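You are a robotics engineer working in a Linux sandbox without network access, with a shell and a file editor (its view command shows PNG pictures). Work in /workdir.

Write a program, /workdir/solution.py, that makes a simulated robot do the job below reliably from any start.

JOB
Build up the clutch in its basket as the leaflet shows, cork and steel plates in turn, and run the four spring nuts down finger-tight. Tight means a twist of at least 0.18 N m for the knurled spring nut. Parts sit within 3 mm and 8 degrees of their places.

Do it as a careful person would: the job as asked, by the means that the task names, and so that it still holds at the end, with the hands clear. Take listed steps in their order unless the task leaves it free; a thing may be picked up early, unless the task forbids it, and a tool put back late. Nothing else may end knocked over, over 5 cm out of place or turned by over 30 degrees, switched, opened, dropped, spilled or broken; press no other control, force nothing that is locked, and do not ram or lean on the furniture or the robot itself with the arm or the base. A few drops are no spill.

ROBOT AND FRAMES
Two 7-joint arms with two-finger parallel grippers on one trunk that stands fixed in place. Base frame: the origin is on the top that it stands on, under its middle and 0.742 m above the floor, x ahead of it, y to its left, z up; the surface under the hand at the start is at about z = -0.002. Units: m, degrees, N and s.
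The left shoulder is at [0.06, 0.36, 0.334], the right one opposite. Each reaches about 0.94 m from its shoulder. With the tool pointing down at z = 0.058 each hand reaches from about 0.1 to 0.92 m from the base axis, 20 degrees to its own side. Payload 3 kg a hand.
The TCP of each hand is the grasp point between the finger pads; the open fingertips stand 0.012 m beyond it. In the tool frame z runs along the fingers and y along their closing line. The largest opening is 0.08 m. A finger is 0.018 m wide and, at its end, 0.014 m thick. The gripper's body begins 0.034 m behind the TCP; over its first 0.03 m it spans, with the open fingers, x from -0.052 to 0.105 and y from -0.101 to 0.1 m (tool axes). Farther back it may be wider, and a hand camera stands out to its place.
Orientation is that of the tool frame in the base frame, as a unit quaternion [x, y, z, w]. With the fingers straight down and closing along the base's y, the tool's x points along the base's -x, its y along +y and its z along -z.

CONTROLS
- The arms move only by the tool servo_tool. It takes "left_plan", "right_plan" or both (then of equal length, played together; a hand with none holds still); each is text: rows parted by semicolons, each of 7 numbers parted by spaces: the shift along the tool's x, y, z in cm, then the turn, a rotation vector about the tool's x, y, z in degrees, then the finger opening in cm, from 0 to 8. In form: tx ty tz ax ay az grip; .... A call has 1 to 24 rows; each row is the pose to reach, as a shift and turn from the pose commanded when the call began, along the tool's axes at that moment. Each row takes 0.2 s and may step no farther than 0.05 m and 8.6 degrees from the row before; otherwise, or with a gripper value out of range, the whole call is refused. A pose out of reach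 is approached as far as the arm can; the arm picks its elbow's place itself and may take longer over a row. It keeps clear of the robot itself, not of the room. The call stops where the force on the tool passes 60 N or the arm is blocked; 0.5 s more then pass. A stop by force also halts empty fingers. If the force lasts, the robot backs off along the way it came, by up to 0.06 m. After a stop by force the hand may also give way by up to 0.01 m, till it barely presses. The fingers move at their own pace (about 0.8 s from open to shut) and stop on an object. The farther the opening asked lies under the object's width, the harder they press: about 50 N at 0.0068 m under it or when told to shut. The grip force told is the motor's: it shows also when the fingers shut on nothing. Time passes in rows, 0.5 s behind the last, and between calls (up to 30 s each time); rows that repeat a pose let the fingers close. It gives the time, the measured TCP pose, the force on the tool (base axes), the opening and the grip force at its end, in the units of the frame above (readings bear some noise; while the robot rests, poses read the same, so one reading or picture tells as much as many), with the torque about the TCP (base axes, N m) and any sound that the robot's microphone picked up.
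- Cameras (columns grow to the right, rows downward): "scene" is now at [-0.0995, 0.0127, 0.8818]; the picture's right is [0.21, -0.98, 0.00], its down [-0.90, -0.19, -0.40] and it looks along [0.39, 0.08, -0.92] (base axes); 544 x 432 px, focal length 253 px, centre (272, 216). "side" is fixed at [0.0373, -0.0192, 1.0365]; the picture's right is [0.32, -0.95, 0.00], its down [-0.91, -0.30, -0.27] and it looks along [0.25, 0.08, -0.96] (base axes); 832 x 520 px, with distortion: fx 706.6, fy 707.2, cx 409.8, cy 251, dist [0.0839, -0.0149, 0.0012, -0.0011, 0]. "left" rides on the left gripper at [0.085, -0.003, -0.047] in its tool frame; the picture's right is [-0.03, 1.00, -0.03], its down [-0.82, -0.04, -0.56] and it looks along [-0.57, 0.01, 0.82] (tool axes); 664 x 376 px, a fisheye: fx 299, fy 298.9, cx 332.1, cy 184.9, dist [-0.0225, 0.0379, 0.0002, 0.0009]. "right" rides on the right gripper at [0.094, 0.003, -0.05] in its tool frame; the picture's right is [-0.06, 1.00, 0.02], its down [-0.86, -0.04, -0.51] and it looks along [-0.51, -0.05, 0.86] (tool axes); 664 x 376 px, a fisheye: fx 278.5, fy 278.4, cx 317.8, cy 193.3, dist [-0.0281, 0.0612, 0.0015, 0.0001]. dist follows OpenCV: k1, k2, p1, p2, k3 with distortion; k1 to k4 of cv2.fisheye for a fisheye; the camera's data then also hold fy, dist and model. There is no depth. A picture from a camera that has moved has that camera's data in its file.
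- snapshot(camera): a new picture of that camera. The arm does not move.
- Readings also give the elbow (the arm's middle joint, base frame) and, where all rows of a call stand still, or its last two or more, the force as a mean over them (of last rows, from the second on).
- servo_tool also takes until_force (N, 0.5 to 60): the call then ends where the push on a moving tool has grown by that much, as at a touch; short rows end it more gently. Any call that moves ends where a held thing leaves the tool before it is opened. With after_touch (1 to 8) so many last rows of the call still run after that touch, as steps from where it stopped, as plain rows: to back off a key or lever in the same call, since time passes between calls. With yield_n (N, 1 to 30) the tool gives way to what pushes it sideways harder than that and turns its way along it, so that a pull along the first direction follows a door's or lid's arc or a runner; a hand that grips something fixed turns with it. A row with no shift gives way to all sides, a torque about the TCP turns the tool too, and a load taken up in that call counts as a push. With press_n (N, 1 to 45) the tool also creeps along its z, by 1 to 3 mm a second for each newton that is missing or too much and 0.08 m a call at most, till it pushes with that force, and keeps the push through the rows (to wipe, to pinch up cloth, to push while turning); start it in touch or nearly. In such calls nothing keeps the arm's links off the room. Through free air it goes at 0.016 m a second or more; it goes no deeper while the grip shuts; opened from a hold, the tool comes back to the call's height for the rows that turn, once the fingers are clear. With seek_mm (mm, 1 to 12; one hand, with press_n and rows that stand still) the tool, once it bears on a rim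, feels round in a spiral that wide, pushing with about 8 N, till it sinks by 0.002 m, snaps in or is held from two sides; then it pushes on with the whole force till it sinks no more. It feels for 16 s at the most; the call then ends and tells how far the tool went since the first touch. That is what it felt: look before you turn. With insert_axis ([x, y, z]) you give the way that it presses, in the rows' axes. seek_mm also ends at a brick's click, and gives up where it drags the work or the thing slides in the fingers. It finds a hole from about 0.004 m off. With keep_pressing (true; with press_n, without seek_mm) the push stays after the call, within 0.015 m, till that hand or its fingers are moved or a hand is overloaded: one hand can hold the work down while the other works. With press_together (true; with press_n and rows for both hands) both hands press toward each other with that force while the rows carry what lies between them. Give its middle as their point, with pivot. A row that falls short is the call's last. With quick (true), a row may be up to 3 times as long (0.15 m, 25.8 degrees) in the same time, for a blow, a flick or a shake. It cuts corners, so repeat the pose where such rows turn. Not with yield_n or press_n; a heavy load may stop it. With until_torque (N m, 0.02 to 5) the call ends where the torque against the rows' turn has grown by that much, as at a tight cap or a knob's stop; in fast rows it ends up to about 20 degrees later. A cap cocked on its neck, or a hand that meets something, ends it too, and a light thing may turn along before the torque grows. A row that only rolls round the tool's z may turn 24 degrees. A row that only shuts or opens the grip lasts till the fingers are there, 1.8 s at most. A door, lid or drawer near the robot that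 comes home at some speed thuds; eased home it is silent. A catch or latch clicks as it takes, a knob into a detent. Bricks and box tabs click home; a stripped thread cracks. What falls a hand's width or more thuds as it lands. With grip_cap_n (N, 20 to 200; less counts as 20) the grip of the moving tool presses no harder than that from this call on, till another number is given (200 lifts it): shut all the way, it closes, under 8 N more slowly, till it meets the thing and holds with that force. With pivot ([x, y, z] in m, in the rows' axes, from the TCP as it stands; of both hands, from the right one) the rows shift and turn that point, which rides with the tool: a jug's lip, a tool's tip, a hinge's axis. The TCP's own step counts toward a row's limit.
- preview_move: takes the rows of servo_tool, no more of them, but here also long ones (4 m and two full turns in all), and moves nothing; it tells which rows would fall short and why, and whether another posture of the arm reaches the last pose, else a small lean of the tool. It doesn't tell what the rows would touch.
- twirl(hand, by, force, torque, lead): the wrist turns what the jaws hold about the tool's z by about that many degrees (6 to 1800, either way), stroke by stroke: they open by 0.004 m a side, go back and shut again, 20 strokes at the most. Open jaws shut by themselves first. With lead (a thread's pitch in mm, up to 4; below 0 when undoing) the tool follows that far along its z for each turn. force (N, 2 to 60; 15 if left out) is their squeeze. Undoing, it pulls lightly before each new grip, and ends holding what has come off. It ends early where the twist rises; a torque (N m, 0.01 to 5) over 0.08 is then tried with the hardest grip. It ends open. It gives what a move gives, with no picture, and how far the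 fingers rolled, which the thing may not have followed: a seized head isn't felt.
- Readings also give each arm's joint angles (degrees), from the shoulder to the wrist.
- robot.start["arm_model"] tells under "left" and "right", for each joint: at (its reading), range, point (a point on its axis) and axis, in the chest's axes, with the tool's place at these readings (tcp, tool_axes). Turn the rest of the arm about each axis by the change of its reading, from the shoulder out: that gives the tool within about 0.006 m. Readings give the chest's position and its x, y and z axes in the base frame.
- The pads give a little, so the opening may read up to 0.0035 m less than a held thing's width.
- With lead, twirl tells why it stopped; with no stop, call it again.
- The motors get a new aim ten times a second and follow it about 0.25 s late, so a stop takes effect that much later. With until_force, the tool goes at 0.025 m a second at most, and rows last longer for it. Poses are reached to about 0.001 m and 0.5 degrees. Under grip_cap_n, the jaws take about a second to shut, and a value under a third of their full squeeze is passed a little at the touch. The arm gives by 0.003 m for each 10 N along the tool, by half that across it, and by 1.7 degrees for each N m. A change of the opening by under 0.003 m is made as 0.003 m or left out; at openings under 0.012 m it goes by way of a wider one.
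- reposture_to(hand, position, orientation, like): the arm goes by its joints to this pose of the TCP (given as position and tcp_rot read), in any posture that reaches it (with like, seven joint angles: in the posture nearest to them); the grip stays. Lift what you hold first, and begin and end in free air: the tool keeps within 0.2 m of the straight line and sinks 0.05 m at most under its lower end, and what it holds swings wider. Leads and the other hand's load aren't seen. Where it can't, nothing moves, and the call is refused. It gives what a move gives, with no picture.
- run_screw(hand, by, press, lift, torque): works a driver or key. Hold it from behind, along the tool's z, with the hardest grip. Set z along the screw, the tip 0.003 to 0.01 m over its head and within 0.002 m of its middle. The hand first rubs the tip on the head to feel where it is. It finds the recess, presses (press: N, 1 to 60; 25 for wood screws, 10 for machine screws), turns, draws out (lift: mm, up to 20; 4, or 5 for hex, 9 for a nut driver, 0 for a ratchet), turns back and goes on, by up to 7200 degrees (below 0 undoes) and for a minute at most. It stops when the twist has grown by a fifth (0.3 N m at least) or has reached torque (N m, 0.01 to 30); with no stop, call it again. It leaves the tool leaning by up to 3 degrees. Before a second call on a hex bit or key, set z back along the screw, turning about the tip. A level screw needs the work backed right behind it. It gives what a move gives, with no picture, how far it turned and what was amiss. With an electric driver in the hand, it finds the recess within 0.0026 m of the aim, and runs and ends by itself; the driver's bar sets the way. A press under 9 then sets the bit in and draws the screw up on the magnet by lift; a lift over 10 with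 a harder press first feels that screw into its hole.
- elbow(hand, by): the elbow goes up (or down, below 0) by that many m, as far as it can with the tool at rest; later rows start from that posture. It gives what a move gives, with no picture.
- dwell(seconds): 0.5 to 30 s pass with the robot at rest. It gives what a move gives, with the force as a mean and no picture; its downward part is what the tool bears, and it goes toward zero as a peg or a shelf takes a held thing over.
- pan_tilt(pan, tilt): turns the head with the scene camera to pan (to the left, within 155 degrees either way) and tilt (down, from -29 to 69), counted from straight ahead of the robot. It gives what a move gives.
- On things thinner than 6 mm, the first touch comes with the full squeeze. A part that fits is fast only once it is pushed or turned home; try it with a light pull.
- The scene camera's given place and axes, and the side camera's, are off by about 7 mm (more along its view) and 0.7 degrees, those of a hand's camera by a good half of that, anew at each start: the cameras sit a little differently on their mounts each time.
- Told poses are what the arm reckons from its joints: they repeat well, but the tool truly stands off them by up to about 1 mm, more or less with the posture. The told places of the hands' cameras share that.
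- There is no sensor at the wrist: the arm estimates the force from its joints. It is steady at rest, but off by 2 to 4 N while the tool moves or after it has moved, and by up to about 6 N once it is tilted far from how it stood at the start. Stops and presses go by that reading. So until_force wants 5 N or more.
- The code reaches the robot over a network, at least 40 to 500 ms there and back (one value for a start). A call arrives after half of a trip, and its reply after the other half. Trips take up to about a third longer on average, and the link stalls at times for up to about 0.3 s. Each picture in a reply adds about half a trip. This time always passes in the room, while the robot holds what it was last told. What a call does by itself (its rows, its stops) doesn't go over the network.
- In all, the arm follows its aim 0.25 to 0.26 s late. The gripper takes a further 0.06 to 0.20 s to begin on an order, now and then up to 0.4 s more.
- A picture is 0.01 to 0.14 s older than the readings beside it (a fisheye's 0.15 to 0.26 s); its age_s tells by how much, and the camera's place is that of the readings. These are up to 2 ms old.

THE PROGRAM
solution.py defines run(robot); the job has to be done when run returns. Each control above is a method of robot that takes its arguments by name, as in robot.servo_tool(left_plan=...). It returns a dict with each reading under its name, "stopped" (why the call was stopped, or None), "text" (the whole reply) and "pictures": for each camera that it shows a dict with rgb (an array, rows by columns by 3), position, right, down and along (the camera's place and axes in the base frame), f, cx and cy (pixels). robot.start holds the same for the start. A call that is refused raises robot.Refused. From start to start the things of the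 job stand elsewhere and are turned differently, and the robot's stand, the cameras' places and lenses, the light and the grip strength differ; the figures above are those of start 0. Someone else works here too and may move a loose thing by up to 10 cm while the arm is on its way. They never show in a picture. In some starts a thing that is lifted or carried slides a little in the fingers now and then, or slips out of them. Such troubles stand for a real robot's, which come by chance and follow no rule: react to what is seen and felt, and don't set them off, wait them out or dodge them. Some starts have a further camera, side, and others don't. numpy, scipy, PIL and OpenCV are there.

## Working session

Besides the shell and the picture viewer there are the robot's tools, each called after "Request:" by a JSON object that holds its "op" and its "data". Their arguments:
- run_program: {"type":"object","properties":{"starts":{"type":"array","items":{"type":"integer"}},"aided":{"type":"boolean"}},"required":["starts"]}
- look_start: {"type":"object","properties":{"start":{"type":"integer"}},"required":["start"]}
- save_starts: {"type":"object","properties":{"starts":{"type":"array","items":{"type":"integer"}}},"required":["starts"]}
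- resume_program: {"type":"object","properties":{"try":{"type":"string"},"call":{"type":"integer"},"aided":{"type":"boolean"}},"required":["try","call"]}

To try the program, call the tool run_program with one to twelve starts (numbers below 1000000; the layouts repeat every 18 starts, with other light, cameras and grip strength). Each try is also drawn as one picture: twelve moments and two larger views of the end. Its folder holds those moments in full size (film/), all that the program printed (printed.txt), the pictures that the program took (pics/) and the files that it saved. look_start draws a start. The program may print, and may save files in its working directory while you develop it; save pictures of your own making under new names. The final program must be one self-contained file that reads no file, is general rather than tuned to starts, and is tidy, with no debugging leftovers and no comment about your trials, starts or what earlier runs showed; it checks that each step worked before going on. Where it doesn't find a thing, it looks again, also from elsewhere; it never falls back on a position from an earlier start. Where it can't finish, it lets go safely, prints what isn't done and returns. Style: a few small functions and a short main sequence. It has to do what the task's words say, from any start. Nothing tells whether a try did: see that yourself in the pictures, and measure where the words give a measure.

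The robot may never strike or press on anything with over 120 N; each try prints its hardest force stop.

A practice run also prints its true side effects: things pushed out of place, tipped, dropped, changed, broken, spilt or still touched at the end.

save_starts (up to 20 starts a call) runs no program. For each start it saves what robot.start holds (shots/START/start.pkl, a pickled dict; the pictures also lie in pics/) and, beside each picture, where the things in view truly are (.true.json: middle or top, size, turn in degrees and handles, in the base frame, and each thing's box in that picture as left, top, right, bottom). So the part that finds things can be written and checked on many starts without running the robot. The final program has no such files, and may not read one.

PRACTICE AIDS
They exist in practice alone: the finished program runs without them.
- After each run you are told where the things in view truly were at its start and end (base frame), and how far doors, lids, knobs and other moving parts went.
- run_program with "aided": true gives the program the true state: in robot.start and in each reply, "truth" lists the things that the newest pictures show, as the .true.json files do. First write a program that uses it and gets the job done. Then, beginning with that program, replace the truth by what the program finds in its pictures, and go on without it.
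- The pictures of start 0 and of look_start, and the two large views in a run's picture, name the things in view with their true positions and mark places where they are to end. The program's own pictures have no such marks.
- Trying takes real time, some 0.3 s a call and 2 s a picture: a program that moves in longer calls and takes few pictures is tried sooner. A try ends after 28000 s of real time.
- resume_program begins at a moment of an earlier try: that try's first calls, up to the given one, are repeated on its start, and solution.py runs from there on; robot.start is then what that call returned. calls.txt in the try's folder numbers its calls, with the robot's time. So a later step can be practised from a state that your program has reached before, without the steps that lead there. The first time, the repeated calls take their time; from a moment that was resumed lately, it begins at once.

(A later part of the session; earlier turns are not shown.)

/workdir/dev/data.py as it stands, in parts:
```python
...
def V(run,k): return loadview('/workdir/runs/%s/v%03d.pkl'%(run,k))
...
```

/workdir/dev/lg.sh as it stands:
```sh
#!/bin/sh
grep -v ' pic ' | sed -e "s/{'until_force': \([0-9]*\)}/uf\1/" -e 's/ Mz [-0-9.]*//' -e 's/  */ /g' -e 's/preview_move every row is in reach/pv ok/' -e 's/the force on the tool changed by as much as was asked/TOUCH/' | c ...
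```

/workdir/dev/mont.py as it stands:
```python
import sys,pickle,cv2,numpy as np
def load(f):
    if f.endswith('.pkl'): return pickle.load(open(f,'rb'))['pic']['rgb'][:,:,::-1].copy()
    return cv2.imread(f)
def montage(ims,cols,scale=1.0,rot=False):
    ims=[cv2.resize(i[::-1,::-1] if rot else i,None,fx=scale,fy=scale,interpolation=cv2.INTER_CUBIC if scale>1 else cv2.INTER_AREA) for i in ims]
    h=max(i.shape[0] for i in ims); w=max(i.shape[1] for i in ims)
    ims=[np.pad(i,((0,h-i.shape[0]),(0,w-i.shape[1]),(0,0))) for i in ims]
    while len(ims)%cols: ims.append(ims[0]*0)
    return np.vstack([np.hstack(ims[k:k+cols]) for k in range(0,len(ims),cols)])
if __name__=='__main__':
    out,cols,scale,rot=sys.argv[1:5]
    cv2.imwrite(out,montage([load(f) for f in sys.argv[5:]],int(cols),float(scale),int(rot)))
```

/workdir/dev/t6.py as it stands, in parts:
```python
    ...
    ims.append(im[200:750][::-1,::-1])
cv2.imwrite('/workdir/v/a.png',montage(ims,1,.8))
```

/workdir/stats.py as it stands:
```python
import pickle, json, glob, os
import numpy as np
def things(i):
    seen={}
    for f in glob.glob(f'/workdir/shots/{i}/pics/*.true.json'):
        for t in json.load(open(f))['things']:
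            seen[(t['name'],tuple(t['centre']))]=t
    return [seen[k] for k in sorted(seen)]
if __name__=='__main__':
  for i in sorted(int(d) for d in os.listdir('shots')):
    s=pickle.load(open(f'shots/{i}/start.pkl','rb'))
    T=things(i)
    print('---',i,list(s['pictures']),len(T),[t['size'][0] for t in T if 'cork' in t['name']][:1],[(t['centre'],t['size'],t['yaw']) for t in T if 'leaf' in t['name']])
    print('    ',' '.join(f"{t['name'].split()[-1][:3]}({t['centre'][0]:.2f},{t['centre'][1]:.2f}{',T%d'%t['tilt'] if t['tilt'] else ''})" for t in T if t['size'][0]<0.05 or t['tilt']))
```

Request:
{"op": "run_program", "data": {"starts": [0,1,4,21], "aided": true}}

```text
start 0: the program ran to its end; ended at 2121 s after 1125 calls; force stops 1, the hardest at 60 N; side effects: none; picture: runs/020_start0/film.png
truly, at the start (base frame, m): cork-lined plate middle [0.244, 0.252, 0.019], turned -91.0 degrees; toothed steel plate middle [0.251, -0.239, 0.018], turned -81.0 degrees; cork-lined plate middle [0.251, 0.387, 0.019], turned -85.0 degrees; toothed steel plate middle [0.362, -0.244, 0.018], turned -106.0 degrees; cork-lined plate middle [0.385, 0.37, 0.019], turned -89.0 degrees; pressure plate middle [0.376, 0.251, 0.025], turned -94.0 degrees; brass thrust button middle [0.424, 0.056, 0.008], turned 25.0 degrees; clutch spring middle [0.315, 0.118, 0.008], turned 43.0 degrees; clutch spring middle [0.165, 0.083, 0.008], turned 96.0 degrees; clutch spring middle [0.407, -0.006, 0.008], turned 95.0 degrees; clutch spring middle [0.228, -0.325, 0.008], turned -78.0 degrees; knurled spring nut middle [0.386, 0.147, 0.004], turned 120.0 degrees; knurled spring nut middle [0.131, -0.199, 0.004], turned 5.0 degrees; knurled spring nut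 middle [0.439, 0.12, 0.004], turned 47.0 degrees; knurled spring nut middle [0.373, -0.075, 0.018], turned -105.0 degrees; clutch pack leaflet middle [0.572, 0.084, 0.138], turned -91.0 degrees
truly, at the end (base frame, m): cork-lined plate middle [0.246, 0.072, 0.026], turned -46.0 degrees; toothed steel plate middle [0.247, 0.073, 0.029], turned -30.0 degrees; cork-lined plate middle [0.247, 0.131, 0.028], turned 0.0 degrees; toothed steel plate middle [0.246, 0.071, 0.044], turned -60.0 degrees; cork-lined plate middle [0.246, 0.071, 0.041], turned 135.0 degrees; pressure plate middle [0.376, 0.251, 0.025], turned -94.0 degrees; brass thrust button middle [0.424, 0.056, 0.008], turned 25.0 degrees; clutch spring middle [0.315, 0.118, 0.008], turned 43.0 degrees; clutch spring middle [0.165, 0.083, 0.008], turned 96.0 degrees; clutch spring middle [0.407, -0.006, 0.008], turned 95.0 degrees; clutch spring middle [0.228, -0.325, 0.008], turned -78.0 degrees; knurled spring nut middle [0.386, 0.147, 0.004], turned 120.0 degrees; knurled spring nut middle [0.131, -0.199, 0.004], turned 5.0 degrees; knurled spring nut middle [0.439, 0.12, 0.004], turned 47.0 degrees; knurled spring nut middle [0.373, -0.075, 0.018], turned -105.0 degrees
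TROUBLE 2 the cork plate slipped out
TROUBLE 2 the cork plate has slid in the fingers
TROUBLE 4 no loose cork plate is in sight
TROUBLE 4 no loose cork plate is in sight
TROUBLE 4 no loose cork plate is in sight

start 1: the program ran to its end; ended at 2739 s after 1046 calls; force stops 0; side effects: none; picture: runs/020_start1/film.png
truly, at the start (base frame, m): cork-lined plate middle [0.242, 0.199, 0.019], turned -83.0 degrees; toothed steel plate middle [0.275, -0.298, 0.018], turned -84.0 degrees; cork-lined plate middle [0.243, 0.337, 0.019], turned -96.0 degrees; toothed steel plate middle [0.429, -0.289, 0.018], turned -94.0 degrees; cork-lined plate middle [0.368, 0.335, 0.019], turned -87.0 degrees; pressure plate middle [0.385, 0.188, 0.026], turned -78.0 degrees; brass thrust button middle [0.439, -0.046, 0.009], turned 6.0 degrees; clutch spring middle [0.342, 0.043, 0.009], turned 75.0 degrees; clutch spring middle [0.396, 0.112, 0.009], turned -18.0 degrees; clutch spring middle [0.294, -0.146, 0.024], turned -11.0 degrees; clutch spring middle [0.154, -0.119, 0.009], turned 170.0 degrees; knurled spring nut middle [0.419, -0.019, 0.004], turned 53.0 degrees; knurled spring nut middle [0.331, -0.071, 0.004], turned -32.0 degrees; knurled spring nut middle [0.514, -0.233, 0.004], turned 133.0 degrees; knurled spring nut middle [0.22, -0.074, 0.004], turned 179.0 degrees; clutch pack leaflet middle [0.579, 0.094, 0.122], turned -87.0 degrees
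truly, at the end (base frame, m): cork-lined plate middle [0.261, 0.015, 0.027], turned -87.0 degrees; toothed steel plate middle [0.261, 0.016, 0.03], turned -87.0 degrees; cork-lined plate middle [0.261, 0.015, 0.032], turned 92.0 degrees; toothed steel plate middle [0.262, 0.015, 0.035], turned -59.0 degrees; cork-lined plate middle [0.261, 0.016, 0.037], turned -43.0 degrees; pressure plate middle [0.261, 0.016, 0.047], turned -88.0 degrees; brass thrust button middle [0.261, 0.015, 0.055], turned 91.0 degrees; clutch spring middle [0.289, 0.017, 0.053], turned 60.0 degrees; clutch spring middle [0.26, 0.044, 0.053], turned -20.0 degrees; clutch spring middle [0.233, 0.015, 0.053], turned 80.0 degrees; clutch spring middle [0.263, -0.012, 0.053], turned 67.0 degrees; knurled spring nut middle [0.26, 0.043, 0.069], turned -63.0 degrees; knurled spring nut middle [0.233, 0.014, 0.069], turned -96.0 degrees; knurled spring nut middle [0.38, 0.07, 0.004], turned -137.0 degrees; knurled spring nut middle [0.289, 0.016, 0.069], turned 70.0 degrees
TROUBLE 5 the pressure plate slipped out
TROUBLE 6 the thrust button slipped out
TROUBLE 13 the nut does not come tight
TROUBLE 13 the spring nut does not go in
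TROUBLE 13 the spring nut does not go in

start 4: the program ran to its end; ended at 631 s after 371 calls; force stops 0; side effects: cl plate1 was dropped, not set down; picture: runs/020_start4/film.png
truly, at the start (base frame, m): cork-lined plate middle [0.301, 0.194, 0.017], turned -90.0 degrees; toothed steel plate middle [0.242, -0.297, 0.016], turned -92.0 degrees; cork-lined plate middle [0.305, 0.344, 0.017], turned -102.0 degrees; toothed steel plate middle [0.399, -0.316, 0.016], turned -109.0 degrees; cork-lined plate middle [0.445, 0.293, 0.017], turned -101.0 degrees; pressure plate middle [0.436, 0.174, 0.024], turned -101.0 degrees; brass thrust button middle [0.412, 0.026, 0.007], turned 7.0 degrees; clutch spring middle [0.243, -0.378, 0.007], turned -22.0 degrees; clutch spring middle [0.388, -0.23, 0.004], turned -6.0 degrees; clutch spring middle [0.287, -0.086, 0.007], turned -81.0 degrees; clutch spring middle [0.178, -0.049, 0.007], turned 180.0 degrees; knurled spring nut middle [0.163, -0.2, 0.002], turned -137.0 degrees; knurled spring nut middle [0.136, -0.16, 0.002], turned 74.0 degrees; knurled spring nut middle [0.155, 0.097, 0.002], turned 162.0 degrees; knurled spring nut middle [0.146, -0.003, 0.002], turned -6.0 degrees; clutch pack leaflet middle [0.604, -0.051, 0.135], turned -98.0 degrees
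truly, at the end (base frame, m): cork-lined plate middle [0.283, 0.01, 0.025], turned -52.0 degrees; toothed steel plate middle [0.254, -0.219, 0.011], turned -110.0 degrees; cork-lined plate middle [0.305, 0.344, 0.017], turned -102.0 degrees; toothed steel plate middle [0.399, -0.316, 0.016], turned -109.0 degrees; cork-lined plate middle [0.445, 0.293, 0.017], turned -101.0 degrees; pressure plate middle [0.436, 0.174, 0.024], turned -101.0 degrees; brass thrust button middle [0.412, 0.026, 0.007], turned 7.0 degrees; clutch spring middle [0.243, -0.378, 0.007], turned -22.0 degrees; clutch spring middle [0.388, -0.23, 0.004], turned -6.0 degrees; clutch spring middle [0.287, -0.086, 0.007], turned -81.0 degrees; clutch spring middle [0.178, -0.049, 0.007], turned 180.0 degrees; knurled spring nut middle [0.163, -0.2, 0.002], turned -137.0 degrees; knurled spring nut middle [0.136, -0.16, 0.002], turned 74.0 degrees; knurled spring nut middle [0.155, 0.097, 0.002], turned 162.0 degrees; knurled spring nut middle [0.146, -0.003, 0.002], turned -6.0 degrees
TROUBLE 1 the steel plate slipped out
TROUBLE 1 the steel plate has moved
TROUBLE 1 the steel plate has moved

start 21: the program ran to its end; ended at 1335 s after 847 calls; force stops 2, the hardest at 95 N; side effects: none; picture: runs/020_start21/film.png
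truly, at the start (base frame, m): cork-lined plate middle [0.267, 0.243, 0.018], turned -79.0 degrees; toothed steel plate middle [0.28, -0.246, 0.017], turned -86.0 degrees; cork-lined plate middle [0.25, 0.388, 0.018], turned -79.0 degrees; toothed steel plate middle [0.438, -0.234, 0.017], turned -79.0 degrees; cork-lined plate middle [0.387, 0.389, 0.018], turned -86.0 degrees; pressure plate middle [0.422, 0.232, 0.025], turned -76.0 degrees; brass thrust button middle [0.418, -0.017, 0.008], turned -113.0 degrees; clutch spring middle [0.283, -0.11, 0.024], turned 62.0 degrees; clutch spring middle [0.202, -0.172, 0.008], turned -70.0 degrees; clutch spring middle [0.394, 0.099, 0.008], turned -134.0 degrees; clutch spring middle [0.525, -0.228, 0.008], turned 40.0 degrees; knurled spring nut middle [0.21, -0.003, 0.003], turned -122.0 degrees; knurled spring nut middle [0.466, -0.1, 0.019], turned -23.0 degrees; knurled spring nut middle [0.485, -0.31, 0.003], turned -115.0 degrees; knurled spring nut middle [0.346, 0.034, 0.003], turned -63.0 degrees; clutch pack leaflet middle [0.61, 0.054, 0.134], turned -87.0 degrees
truly, at the end (base frame, m): cork-lined plate middle [0.269, 0.065, 0.028], turned -87.0 degrees; toothed steel plate middle [0.268, 0.066, 0.03], turned -116.0 degrees; cork-lined plate middle [0.268, 0.066, 0.033], turned -131.0 degrees; toothed steel plate middle [0.269, 0.066, 0.036], turned -27.0 degrees; cork-lined plate middle [0.268, 0.065, 0.039], turned -132.0 degrees; pressure plate middle [0.269, 0.065, 0.049], turned -176.0 degrees; brass thrust button middle [0.269, 0.065, 0.057], turned 100.0 degrees; clutch spring middle [0.24, 0.063, 0.055], turned 5.0 degrees; clutch spring middle [0.267, 0.095, 0.055], turned -45.0 degrees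; clutch spring middle [0.298, 0.068, 0.055], turned -60.0 degrees; clutch spring middle [0.597, -0.246, 0.008], turned 38.0 degrees; knurled spring nut middle [0.21, -0.003, 0.003], turned -122.0 degrees; knurled spring nut middle [0.466, -0.1, 0.019], turned -23.0 degrees; knurled spring nut middle [0.485, -0.31, 0.003], turned -115.0 degrees; knurled spring nut middle [0.346, 0.034, 0.003], turned -63.0 degrees
TROUBLE 3 the steel plate has slid in the fingers
TROUBLE 6 the thrust button has slid in the fingers
TROUBLE 10 the spring has moved
TROUBLE 10 stopped in row 3 (right hand): the force on the tool passed its limit 
TROUBLE 10 stopped in row 3 (right hand): the force on the tool passed its limit
```

```bash
cd /workdir/runs; for d in 020_start0 020_start4 020_start1; do echo == $d; grep -B9 'slipped out' $d/log.txt | ../dev/lg.sh 330 | sed 's/\[ *-\?[0-9]* *-\?[0-9]* *-\?[0-9]* [0-9]* *-\?[0-9]* *-\?[0-9]* *-\?[0-9]*\]//'; done
```

```text
== 020_start0
 fit cork_outline 1 [-0.51 0.14 -0.02] [-0. -0. -0.] 0.75
 #178 t340 servo r uf12 [298. 390.9 40.7] h94.6 [0.16 0.01] F [0.3, 1.7, -1.0] w26.2 0.1  
 #179 t341 servo r [298.1 391. 41. ] h94.5 [0.16 0.01] F [0.4, 1.7, -1.1] w26.2 0.1  
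 #180 t344 servo r uf7 [297.9 391.2 27.3] h94.6 [0.16 0.01] F [0.1, 0.7, -0.5] w26.2 0.0  
 #181 t346 servo r {'grip_cap_n': 200} [297.7 391.4 27.9] h94.2 [ 0.1 -0.4] F [0.2, 0.6, 1.7] w15.4 50.2  
 #182 t348 servo r [297.6 391.1 51.8] h94.1 [ 0.09 -0.24] F [-0.4, 1.3, 0.2] w15.4 50.0  
 #183 t349 servo r [297.5 391.1 113.9] h94.1 [ 0.01 -0.16] F [-0.2, 0.1, -2.2] w15.4 50.2  
 #184 pv ok
 #185 t355 servo r [243.3 148.3 114.8] h-176.4 [ 0.24 -0.45] F [-0.8, 0.7, 0.4] w0.0 34.1  the held thing left the tool 
TROUBLE the cork plate slipped out
== 020_start4
 #146 t256 servo l uf12 [ 273.8 -267.7 40.3] h-46.4 [0.26 0.02] F [-0.6, 0.9, 0.0] w23.6 0.1  
 #147 t256 servo l [ 275. -268. 40.3] h-46.4 [0.26 0.02] F [-0.8, 0.9, 0.3] w23.6 0.1  
 #148 t257 servo l [ 274.9 -268. 40.2] h-46.4 [0.26 0.02] F [-0.9, 0.9, 0.4] w23.6 0.0  
 #149 t260 servo l uf7 [ 274.2 -267.7 27.9] h-46.4 [0.26 0.02] F [-3.2, 3.9, 3.4] w23.4 0.1  
 #150 t261 servo l {'grip_cap_n': 200} [ 274.3 -268.6 28.2] h-46.4 [ 0.02 -0.26] F [-3.2, 1.3, 2.5] w12.8 65.9  
 #151 t263 servo l [ 275. -267.5 51. ] h-46.5 [-0.15 -0.06] F [1.0, 0.5, -0.9] w12.8 65.8  
 #152 t264 servo l [ 274.4 -267.9 112.9] h-46.4 [-0.26 -0.02] F [-0.1, 1.4, -0.9] w12.8 66.0  
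 #153 pv ok
 #154 t266 servo l [ 289.5 -171.7 113.9] h-63.8 [-0.22 -0.13] F [-0.3, -0.8, -0.8] w0.0 45.0  the held thing left the tool 
TROUBLE the steel plate slipped out
== 020_start1
 #270 t527 servo r [384.6 188. 116.3] h147.2 [-0.03 -0.11] F [0.2, -2.1, -0.5] w35.3 0.0  
 #271 t529 servo r [384.8 188.5 65.6] h147.2 [-0.03 -0.11] F [0.1, -0.3, 0.0] w35.3 0.1  
 fit plate_outline 1 [-0.61 0.33 0.05] [-0. -0. 0.] 0.83
 #273 t531 servo r uf12 [384.6 188. 49.8] h147.2 [-0.03 -0.11] F [0.1, -0.1, 0.5] w35.3 0.0  
 #274 t534 servo r uf7 [384.8 188.5 35.6] h147.2 [-0.03 -0.11] F [-1.6, -1.6, 0.3] w35.3 0.0  
 #275 t535 servo r {'grip_cap_n': 200} [384.7 188.4 35.5] h147.2 [-0.03 -0.11] F [-1.4, -1.5, 0.3] w25.2 59.9  
 #276 t537 servo r [385.3 188.3 60.8] h147.2 [-0.03 -0.11] F [-0.4, 0.3, -1.6] w25.2 60.8  
 #277 t539 servo r [384.3 188.2 117.6] h147.2 [ 0.08 -0.14] F [0.4, -0.1, -0.5] w0.0 40.9  the held thing left the tool 
TROUBLE the pressure plate slipped out
--
 #398 t788 servo l [379.1 90.1 400. ] h-89.8 [ 0.09 -89.89] F [-1.2, 4.3, 1.0] w14.6 0.1  
 #399 t790 servo r [379.9 -90. 399.5] h90.1 [ 0.09 -90. ] F [0.1, -1.5, 0.9] w16.5 60.4  
 #400 t794 servo l [380.1 150.2 400.2] h-89.8 [ 0.08 -0.24] F [0.6, -1.0, 1.6] w14.6 0.0  
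 #401 t797 servo r [ 380.7 -150.2 400.5] h90.0 [0.16 0. ] F [0.2, 1.2, -0.4] w16.8 60.1  
 #402 t798 servo l [380.1 150.6 400.2] h-89.8 [ 0. -0.32] F [0.6, -0.5, 0.7] w14.6 0.1  
 #403 t802 servo l [379.9 275. 630.1] h-45.0 [-0.19 -0.17] F [0.9, -1.3, 0.6] w14.6 0.1  
 #404 t804 repos l [380. 274.8 629.8] h-45.0 [-0.21 0.09] F [-0.1, 0.8, 0.1] w14.6 0.0  
 #405 pv ok
 #406 t807 servo r [ 351.3 -109.4 330.2] h80.8 [0.09 0.07] F [0.3, -0.9, -0.6] w0.0 41.2  the held thing left the tool ['heard: thud']
TROUBLE the thrust button slipped out
```

```bash
cd /workdir/runs && for d in 020_start0 020_start21 020_start1; do echo == $d; grep -B1 HELD $d/log.txt | grep -v '^--' | paste - - | sed -e 's/  */ /g' -e 's/_outline 1//' -e 's/array//g' -e 's/HELD.*pic/pic/' -e 's/ h-\?[0-9.]* / /' -e 's/s1\.[0-9]*//' | cut -c1-190; done
```

```text
== 020_start0
 fit cork [ 0.2 -0.91 -0.38] [-0.05 -0.45 -0.06] 0.72	 pic 30 [-0.53 47.17 10.66] ax[-0.06 -0.12]  [('plate', ([ 0.01, -0.2 , -0.38]), 0)]
 fit steel [ 0.29 0.52 -0.52] [-0.06 -0.18 -0.11] 0.64	 pic 36 [ 0.39 42.86 10.8 ] ax[ 0.33 -0.1 ]  [('plate', ([ 0.04, -0.02, -0.18]), 0)]
 fit cork [-0.23 0.05 0.74] [ 0.1 -1.04 1.1 ] 0.25	 pic 63 [ -0.02 -42.79 11.06] ax[ 0.12 -0.34]  [('plate', ([-0.4 , -5.21, -0.97]), 0)]
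 fit cork [-1.28 0.53 -0.8 ] [-0.02 0.42 -0.82] 0.54	 pic 85 [ -0.43 -47.75 10.82] ax[0.31 0.28]  [('plate', ([ 1. , 0.36, -1.24]), 0)]
 fit steel [ 0.73 0.17 -0.14] [ 0.11 -0.27 -0.27] 0.68	 pic 91 [-0.16 42.97 10.08] ax[ 0.19 -0.03]  [('plate', ([-0.5 , -0.04, 0.42]), 0)]
== 020_start21
 fit cork [ 1.44 0.72 -0.69] [-0.26 -0.25 0.19] 0.61	 pic 30 [ 0.41 -50.47 11.37] ax[-0.61 -0.07]  [('plate', ([-0.4 , 0.22, 0.77]), 0)]
 fit steel [ 0.38 -0.25 0.38] [-0.12 0.01 -0.51] 0.62	 pic 36 [ 0.34 45.93 11.49] ax[ 0.01 -0.14]  [('plate', ([0.17, 0.02, 0.79]), 0)]
 fit cork [ 0.58 1.17 -0.03] [ 0.55 -0.29 1.04] 0.62	 pic 42 [ -0.59 -50.84 11.69] ax[0.25 0.73]  [('plate', ([-0.61, 0.21, 0.09]), 0)]
 fit steel [-1.28 -0.76 1.35] [-0.75 0.3 0.54] 0.28	 pic 48 [ 0.51 -45.82 10.3 ] ax[-0.07 0.25]  [('plate', ([ 0.49, -0.41, 4.29]), 4)]
 fit steel [0.73 0.36 0.23] [ 0.44 -0.28 0.22] 0.56	 pic 70 [ 0.64 -45.67 10.01] ax[0.25 0.5 ]  [('plate', ([-0.89, -0.28, 1.38]), 0)]
 fit cork [ 0.38 -0.55 -0.05] [-0.21 -0.82 0.23] 0.57	 pic 76 [ 0. 50.32 10.26] ax[-0.71 -0.77]  [('plate', ([0.46, 0.93, 0.21]), 0)]
 fit plate [-0.87 -0.44 -0.02] [ 0.01 -0.08 0.07] 0.49	 pic 82 [-0.77 -0.14 20.15] ax[-0.23 -0.25]  [('plate', ([ 0.86, 0.1 , -7.28]), 0)]
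 fit button [ 1.35 0.05 -0. ] [-0. 0. -0.] 0.21	 pic 89 [-7.19 -0.23 25.41] ax[14.94 -0.14]  [('button', ([-0.96, -0.13, 4.6 ]), 0)]
 fit button [-1.37 0.41 0.01] [0. 0. 0.] 0.46	 pic 112 [-0.92 -0.19 25.97] ax[-0.07 -0.09]  [('button', ([ 1.1 , -0.22, -1.07]), 0)]
 fit spring [ 0.27 -0.3 -0.01] [0. 0. 0.] 0.48	 pic 119 [-0.49 -0.16 23.44] ax[-0.09 -0.07]  [('spring', ([ 0.68, 0.55, -0.14]), 0)]
 fit spring [-1.06 0.13 0.01] [ 0. -0. -0.] 0.37	 pic 126 [-0.75 -0.47 22.87] ax[-0.07 0.09]  [('spring', ([ 0.8 , -0.37, -0.17]), 0)]
 fit spring [-0.09 -0.39 -0.01] [-0. -0. -0.] 0.51	 pic 133 [-0.22 -0.17 22.56] ax[ 0. -0.]  [('spring', ([ 0.34, 0.51, -0.16]), 0)]
== 020_start1
 fit cork [-0.76 0.39 -0.6 ] [ 0.07 0.12 -0.34] 0.57	 pic 30 [-0.83 47.47 10.69] ax[-0. -0.1]  [('plate', ([ 1.12, -0.55, -0.55]), 0)]
 fit steel [-1.41 -2.01 -0.48] [-0.31 -0.04 -0.78] 0.58	 pic 36 [ -0.23 -43.93 12.57] ax[ 0.16 -0.02]  [('plate', ([0.05, 0.34, 0.83]), 0)]
 fit cork [-0.11 -0.24 -0.08] [ 0.08 -0.22 -0.69] 0.65	 pic 42 [-0.34 47.38 12.24] ax[-0.25 0. ]  [('plate', ([ 0.15, 0.47, -0.03]), 0)]
 fit steel [ 0.19 0.15 -0.58] [ 0.36 -0.17 0.71] 0.65	 pic 48 [ 0.1 -43.41 10.78] ax[-0.04 0.36]  [('plate', ([ 0.28, -0.97, -0.11]), 0)]
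 fit cork [ 0.3 0.67 -0.56] [ 0.07 -0.18 -0.15] 0.69	 pic 54 [ -0.02 -48.3 9.94] ax[-0.25 0.34]  [('plate', ([ 0.89, 0.4 , -0.13]), 0)]
 fit plate [0.53 0.69 0.42] [0.84 0.11 1.8 ] 0.42	 pic 81 [-0.08 0.48 19.13] ax[-0.41 -0.14]  [('plate', ([ 0.99, -0.16, -5.72]), 0)]
 fit button [-1.59 -1.52 -0.01] [ 0. -0. -0.] 0.62	 pic 110 [ 1.85 -0.21 24.81] ax[0.62 0.24]  [('button', ([-1.09, 0.22, 0.91]), 1)]
 fit spring [-1.31 0. 0.01] [ 0. -0. -0.] 0.40	 pic 117 [-0.98 -0.02 22.16] ax[0.11 0.02]  [('spring', ([ 1.16, -0.23, 0.95]), 0)]
 fit spring [-0.61 -0.43 -0.01] [ 0. -0. -0.] 0.56	 pic 124 [-0.07 0.02 22.46] ax[0. 0.]  [('spring', ([ 0.98, -0.11, 0.15]), 0)]
 fit spring [ 0.11 -0.01 -0. ] [-0. 0. 0.] 0.66	 pic 131 [-16.13 -0.27 17.92] ax[38.34 0.2 ]  [('spring', ([0.02, 0.15, 0.95]), 0)]
 fit spring [-1.9 0.28 0.01] [-0. -0. -0.] 0.54	 pic 138 [-2.02 -0.31 22.32] ax[-0.05 -0.41]  [('spring', ([ 1.14, -0.68, 0.4 ]), 0)]
 fit nut [-0.15 0.88 0.01] [ 0. 0. -0.] 0.84	 pic 145 [-0.6 0.05 16.85] ax[0.1 0.24]  [('nut', ([1.13, 0.25, 0.06]), 0)]
 fit nut [-0.73 0.62 0.01] [ 0. 0. -0.] 0.85	 pic 152 [-0.57 -0.39 16.96] ax[0. 0.]  [('nut', ([ 1.46, 0.2 , -0.55]), 0)]
 fit nut [0.48 0.51 0. ] [ 0. -0. 0.] 0.82	 pic 159 [-0.35 -0.46 16.99] ax[0.32 0.12]  [('nut', ([ 0.31, -0.14, -0.27]), 0)]
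 fit nut [0.76 0.68 0. ] [ 0. -0. 0.] 0.83	 pic 182 [ 4.37 -0.53 16.47] ax[-14.78 0.13]  [('nut', ([ 1.4 , -0.43, -0.09]), 0)]
 fit nut [-0.2 0.73 0.01] [ 0. -0. 0.] 0.81	 pic 183 [ 3.65 -0.35 16.65] ax[-14.78 0.13]  [('nut', ([ 1.59, 0.02, -0.02]), 1)]
 fit nut [-0.21 -0.38 -0.01] [ 0. -0. 0.] 0.81	 pic 184 [ 4.01 -0.13 16.56] ax[-14.78 0.13]  [('nut', ([ 0.74, -0.48, -0.42]), 1)]
 fit nut [ 0.83 0. -0. ] [ 0. 0. -0.] 0.71	 pic 207 [-0.57 0.56 16.83] ax[-0.24 -0.08]  [('nut', ([ 0.36, -0.4 , 0.19]), 0)]
 fit nut [-0.75 -0.1 -0.01] [ 0. 0. -0.] 0.72	 pic 208 [-0.44 -0.19 16.83] ax[-0.24 -0.08]  [('nut', ([0.04, 0.12, 0.29]), 1)]
 fit nut [-0.05 -0.18 -0. ] [0. 0. 0.] 0.66	 pic 209 [-0.59 -0.29 16.84] ax[-0.24 -0.08]  [('nut', ([0.31, 0.21, 0.08]), 0)]
```

```bash
cd /workdir/dev && cat > t12.py <<'E'
from data import *
import sys
ims=[]
for a in sys.argv[2:]:
    run,ks=a.split(':')
    for k in ks.split(','):
        v=V(run,int(k)); im=v.rgb[::-1,::-1,::-1][:,70:-70].copy(); cv2.putText(im,run+' '+k,(3,14),0,.5,(0,255,255),1); ims.append(im)
cv2.imwrite('/workdir/v/a.png',montage(ims,int(sys.argv[1])))
E
python t12.py 3 020_start0:60,61,62 020_start4:54,55,56; grep -A200 'TROUBLE the cork plate slipped' ../runs/020_start0/log.txt | grep -m4 -A1 'fit cork' | ./lg.sh;  grep -A300 'TROUBLE the steel plate slipped' ../runs/020_start4/log.txt | grep -m4 'fit steel' | ./lg.sh; python - <<'E'
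from data import *
for r,k in (('020_start0',61),('020_start4',55)): print([t for t in V(r,k).truth if t['tilt']])
E
```

```text
 fit cork_outline 2 [-0.49 0.36 -0.28] [ 0. -0. 0.08] 0.78
 #255 t487 servo l [386.5 379.8 190.4] h-100.2 [-0.16 0.01] F [-0.3, -0.7, -1.0] w26.6 0.1 [ 29 -30 -39 167 -28 41 -84] 
--
 fit cork_outline 1 [0.22 0.05 0.1 ] [-0. 0. -0.] 0.69
 #261 t499 servo l uf12 [383.1 417.1 40.8] h1.7 [-0. 0.] F [-0.9, 1.6, 0.1] w26.6 0.1 [ 8 12 -10 165 32 4 -32] 
--
 fit cork_outline 1 [-0.23 0.05 0.74] [ 0.1 -1.04 1.1 ] 0.25
--
 fit cork_outline 2 [-0.18 0.39 -0.18] [-0. -0. 0.01] 0.81
 #346 t660 servo l [386.8 375.7 190.2] h-100.0 [-0.16 0.01] F [1.0, -0.5, -0.9] w27.2 0.1 [ 23 -28 -30 167 -22 39 -87] 
 fit steel_outline 2 [ 0.65 0.56 -0.13] [ 0. -0. 1.15] 0.44
 fit steel_outline 1 [-0.02 0.35 -0. ] [ 0. -0. 0.] 0.30
 fit steel_outline 2 [ 0.22 0.55 -0.23] [ 0. -0. 1.36] 0.44
 fit steel_outline 1 [ 0.01 -0.12 0.04] [0. 0. 0.] 0.28
[{'name': 'cork-lined plate', 'centre': [0.247, 0.131, 0.028], 'size': [0.111, 0.111, 0.003], 'yaw': -1.0, 'tilt': 19, 'foot_top_z': [0.007, 0.049]}]
[{'name': 'toothed steel plate', 'centre': [0.254, -0.219, 0.011], 'size': [0.101, 0.101, 0.002], 'yaw': -110.0, 'tilt': 4, 'foot_top_z': [0.006, 0.016]}, {'name': 'clutch spring', 'centre': [0.388, -0.23, 0.004], 'size': [0.016, 0.016, 0.021], 'yaw': -6.0, 'tilt': 90, 'foot_top_z': [-0.007, 0.015]}]
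```

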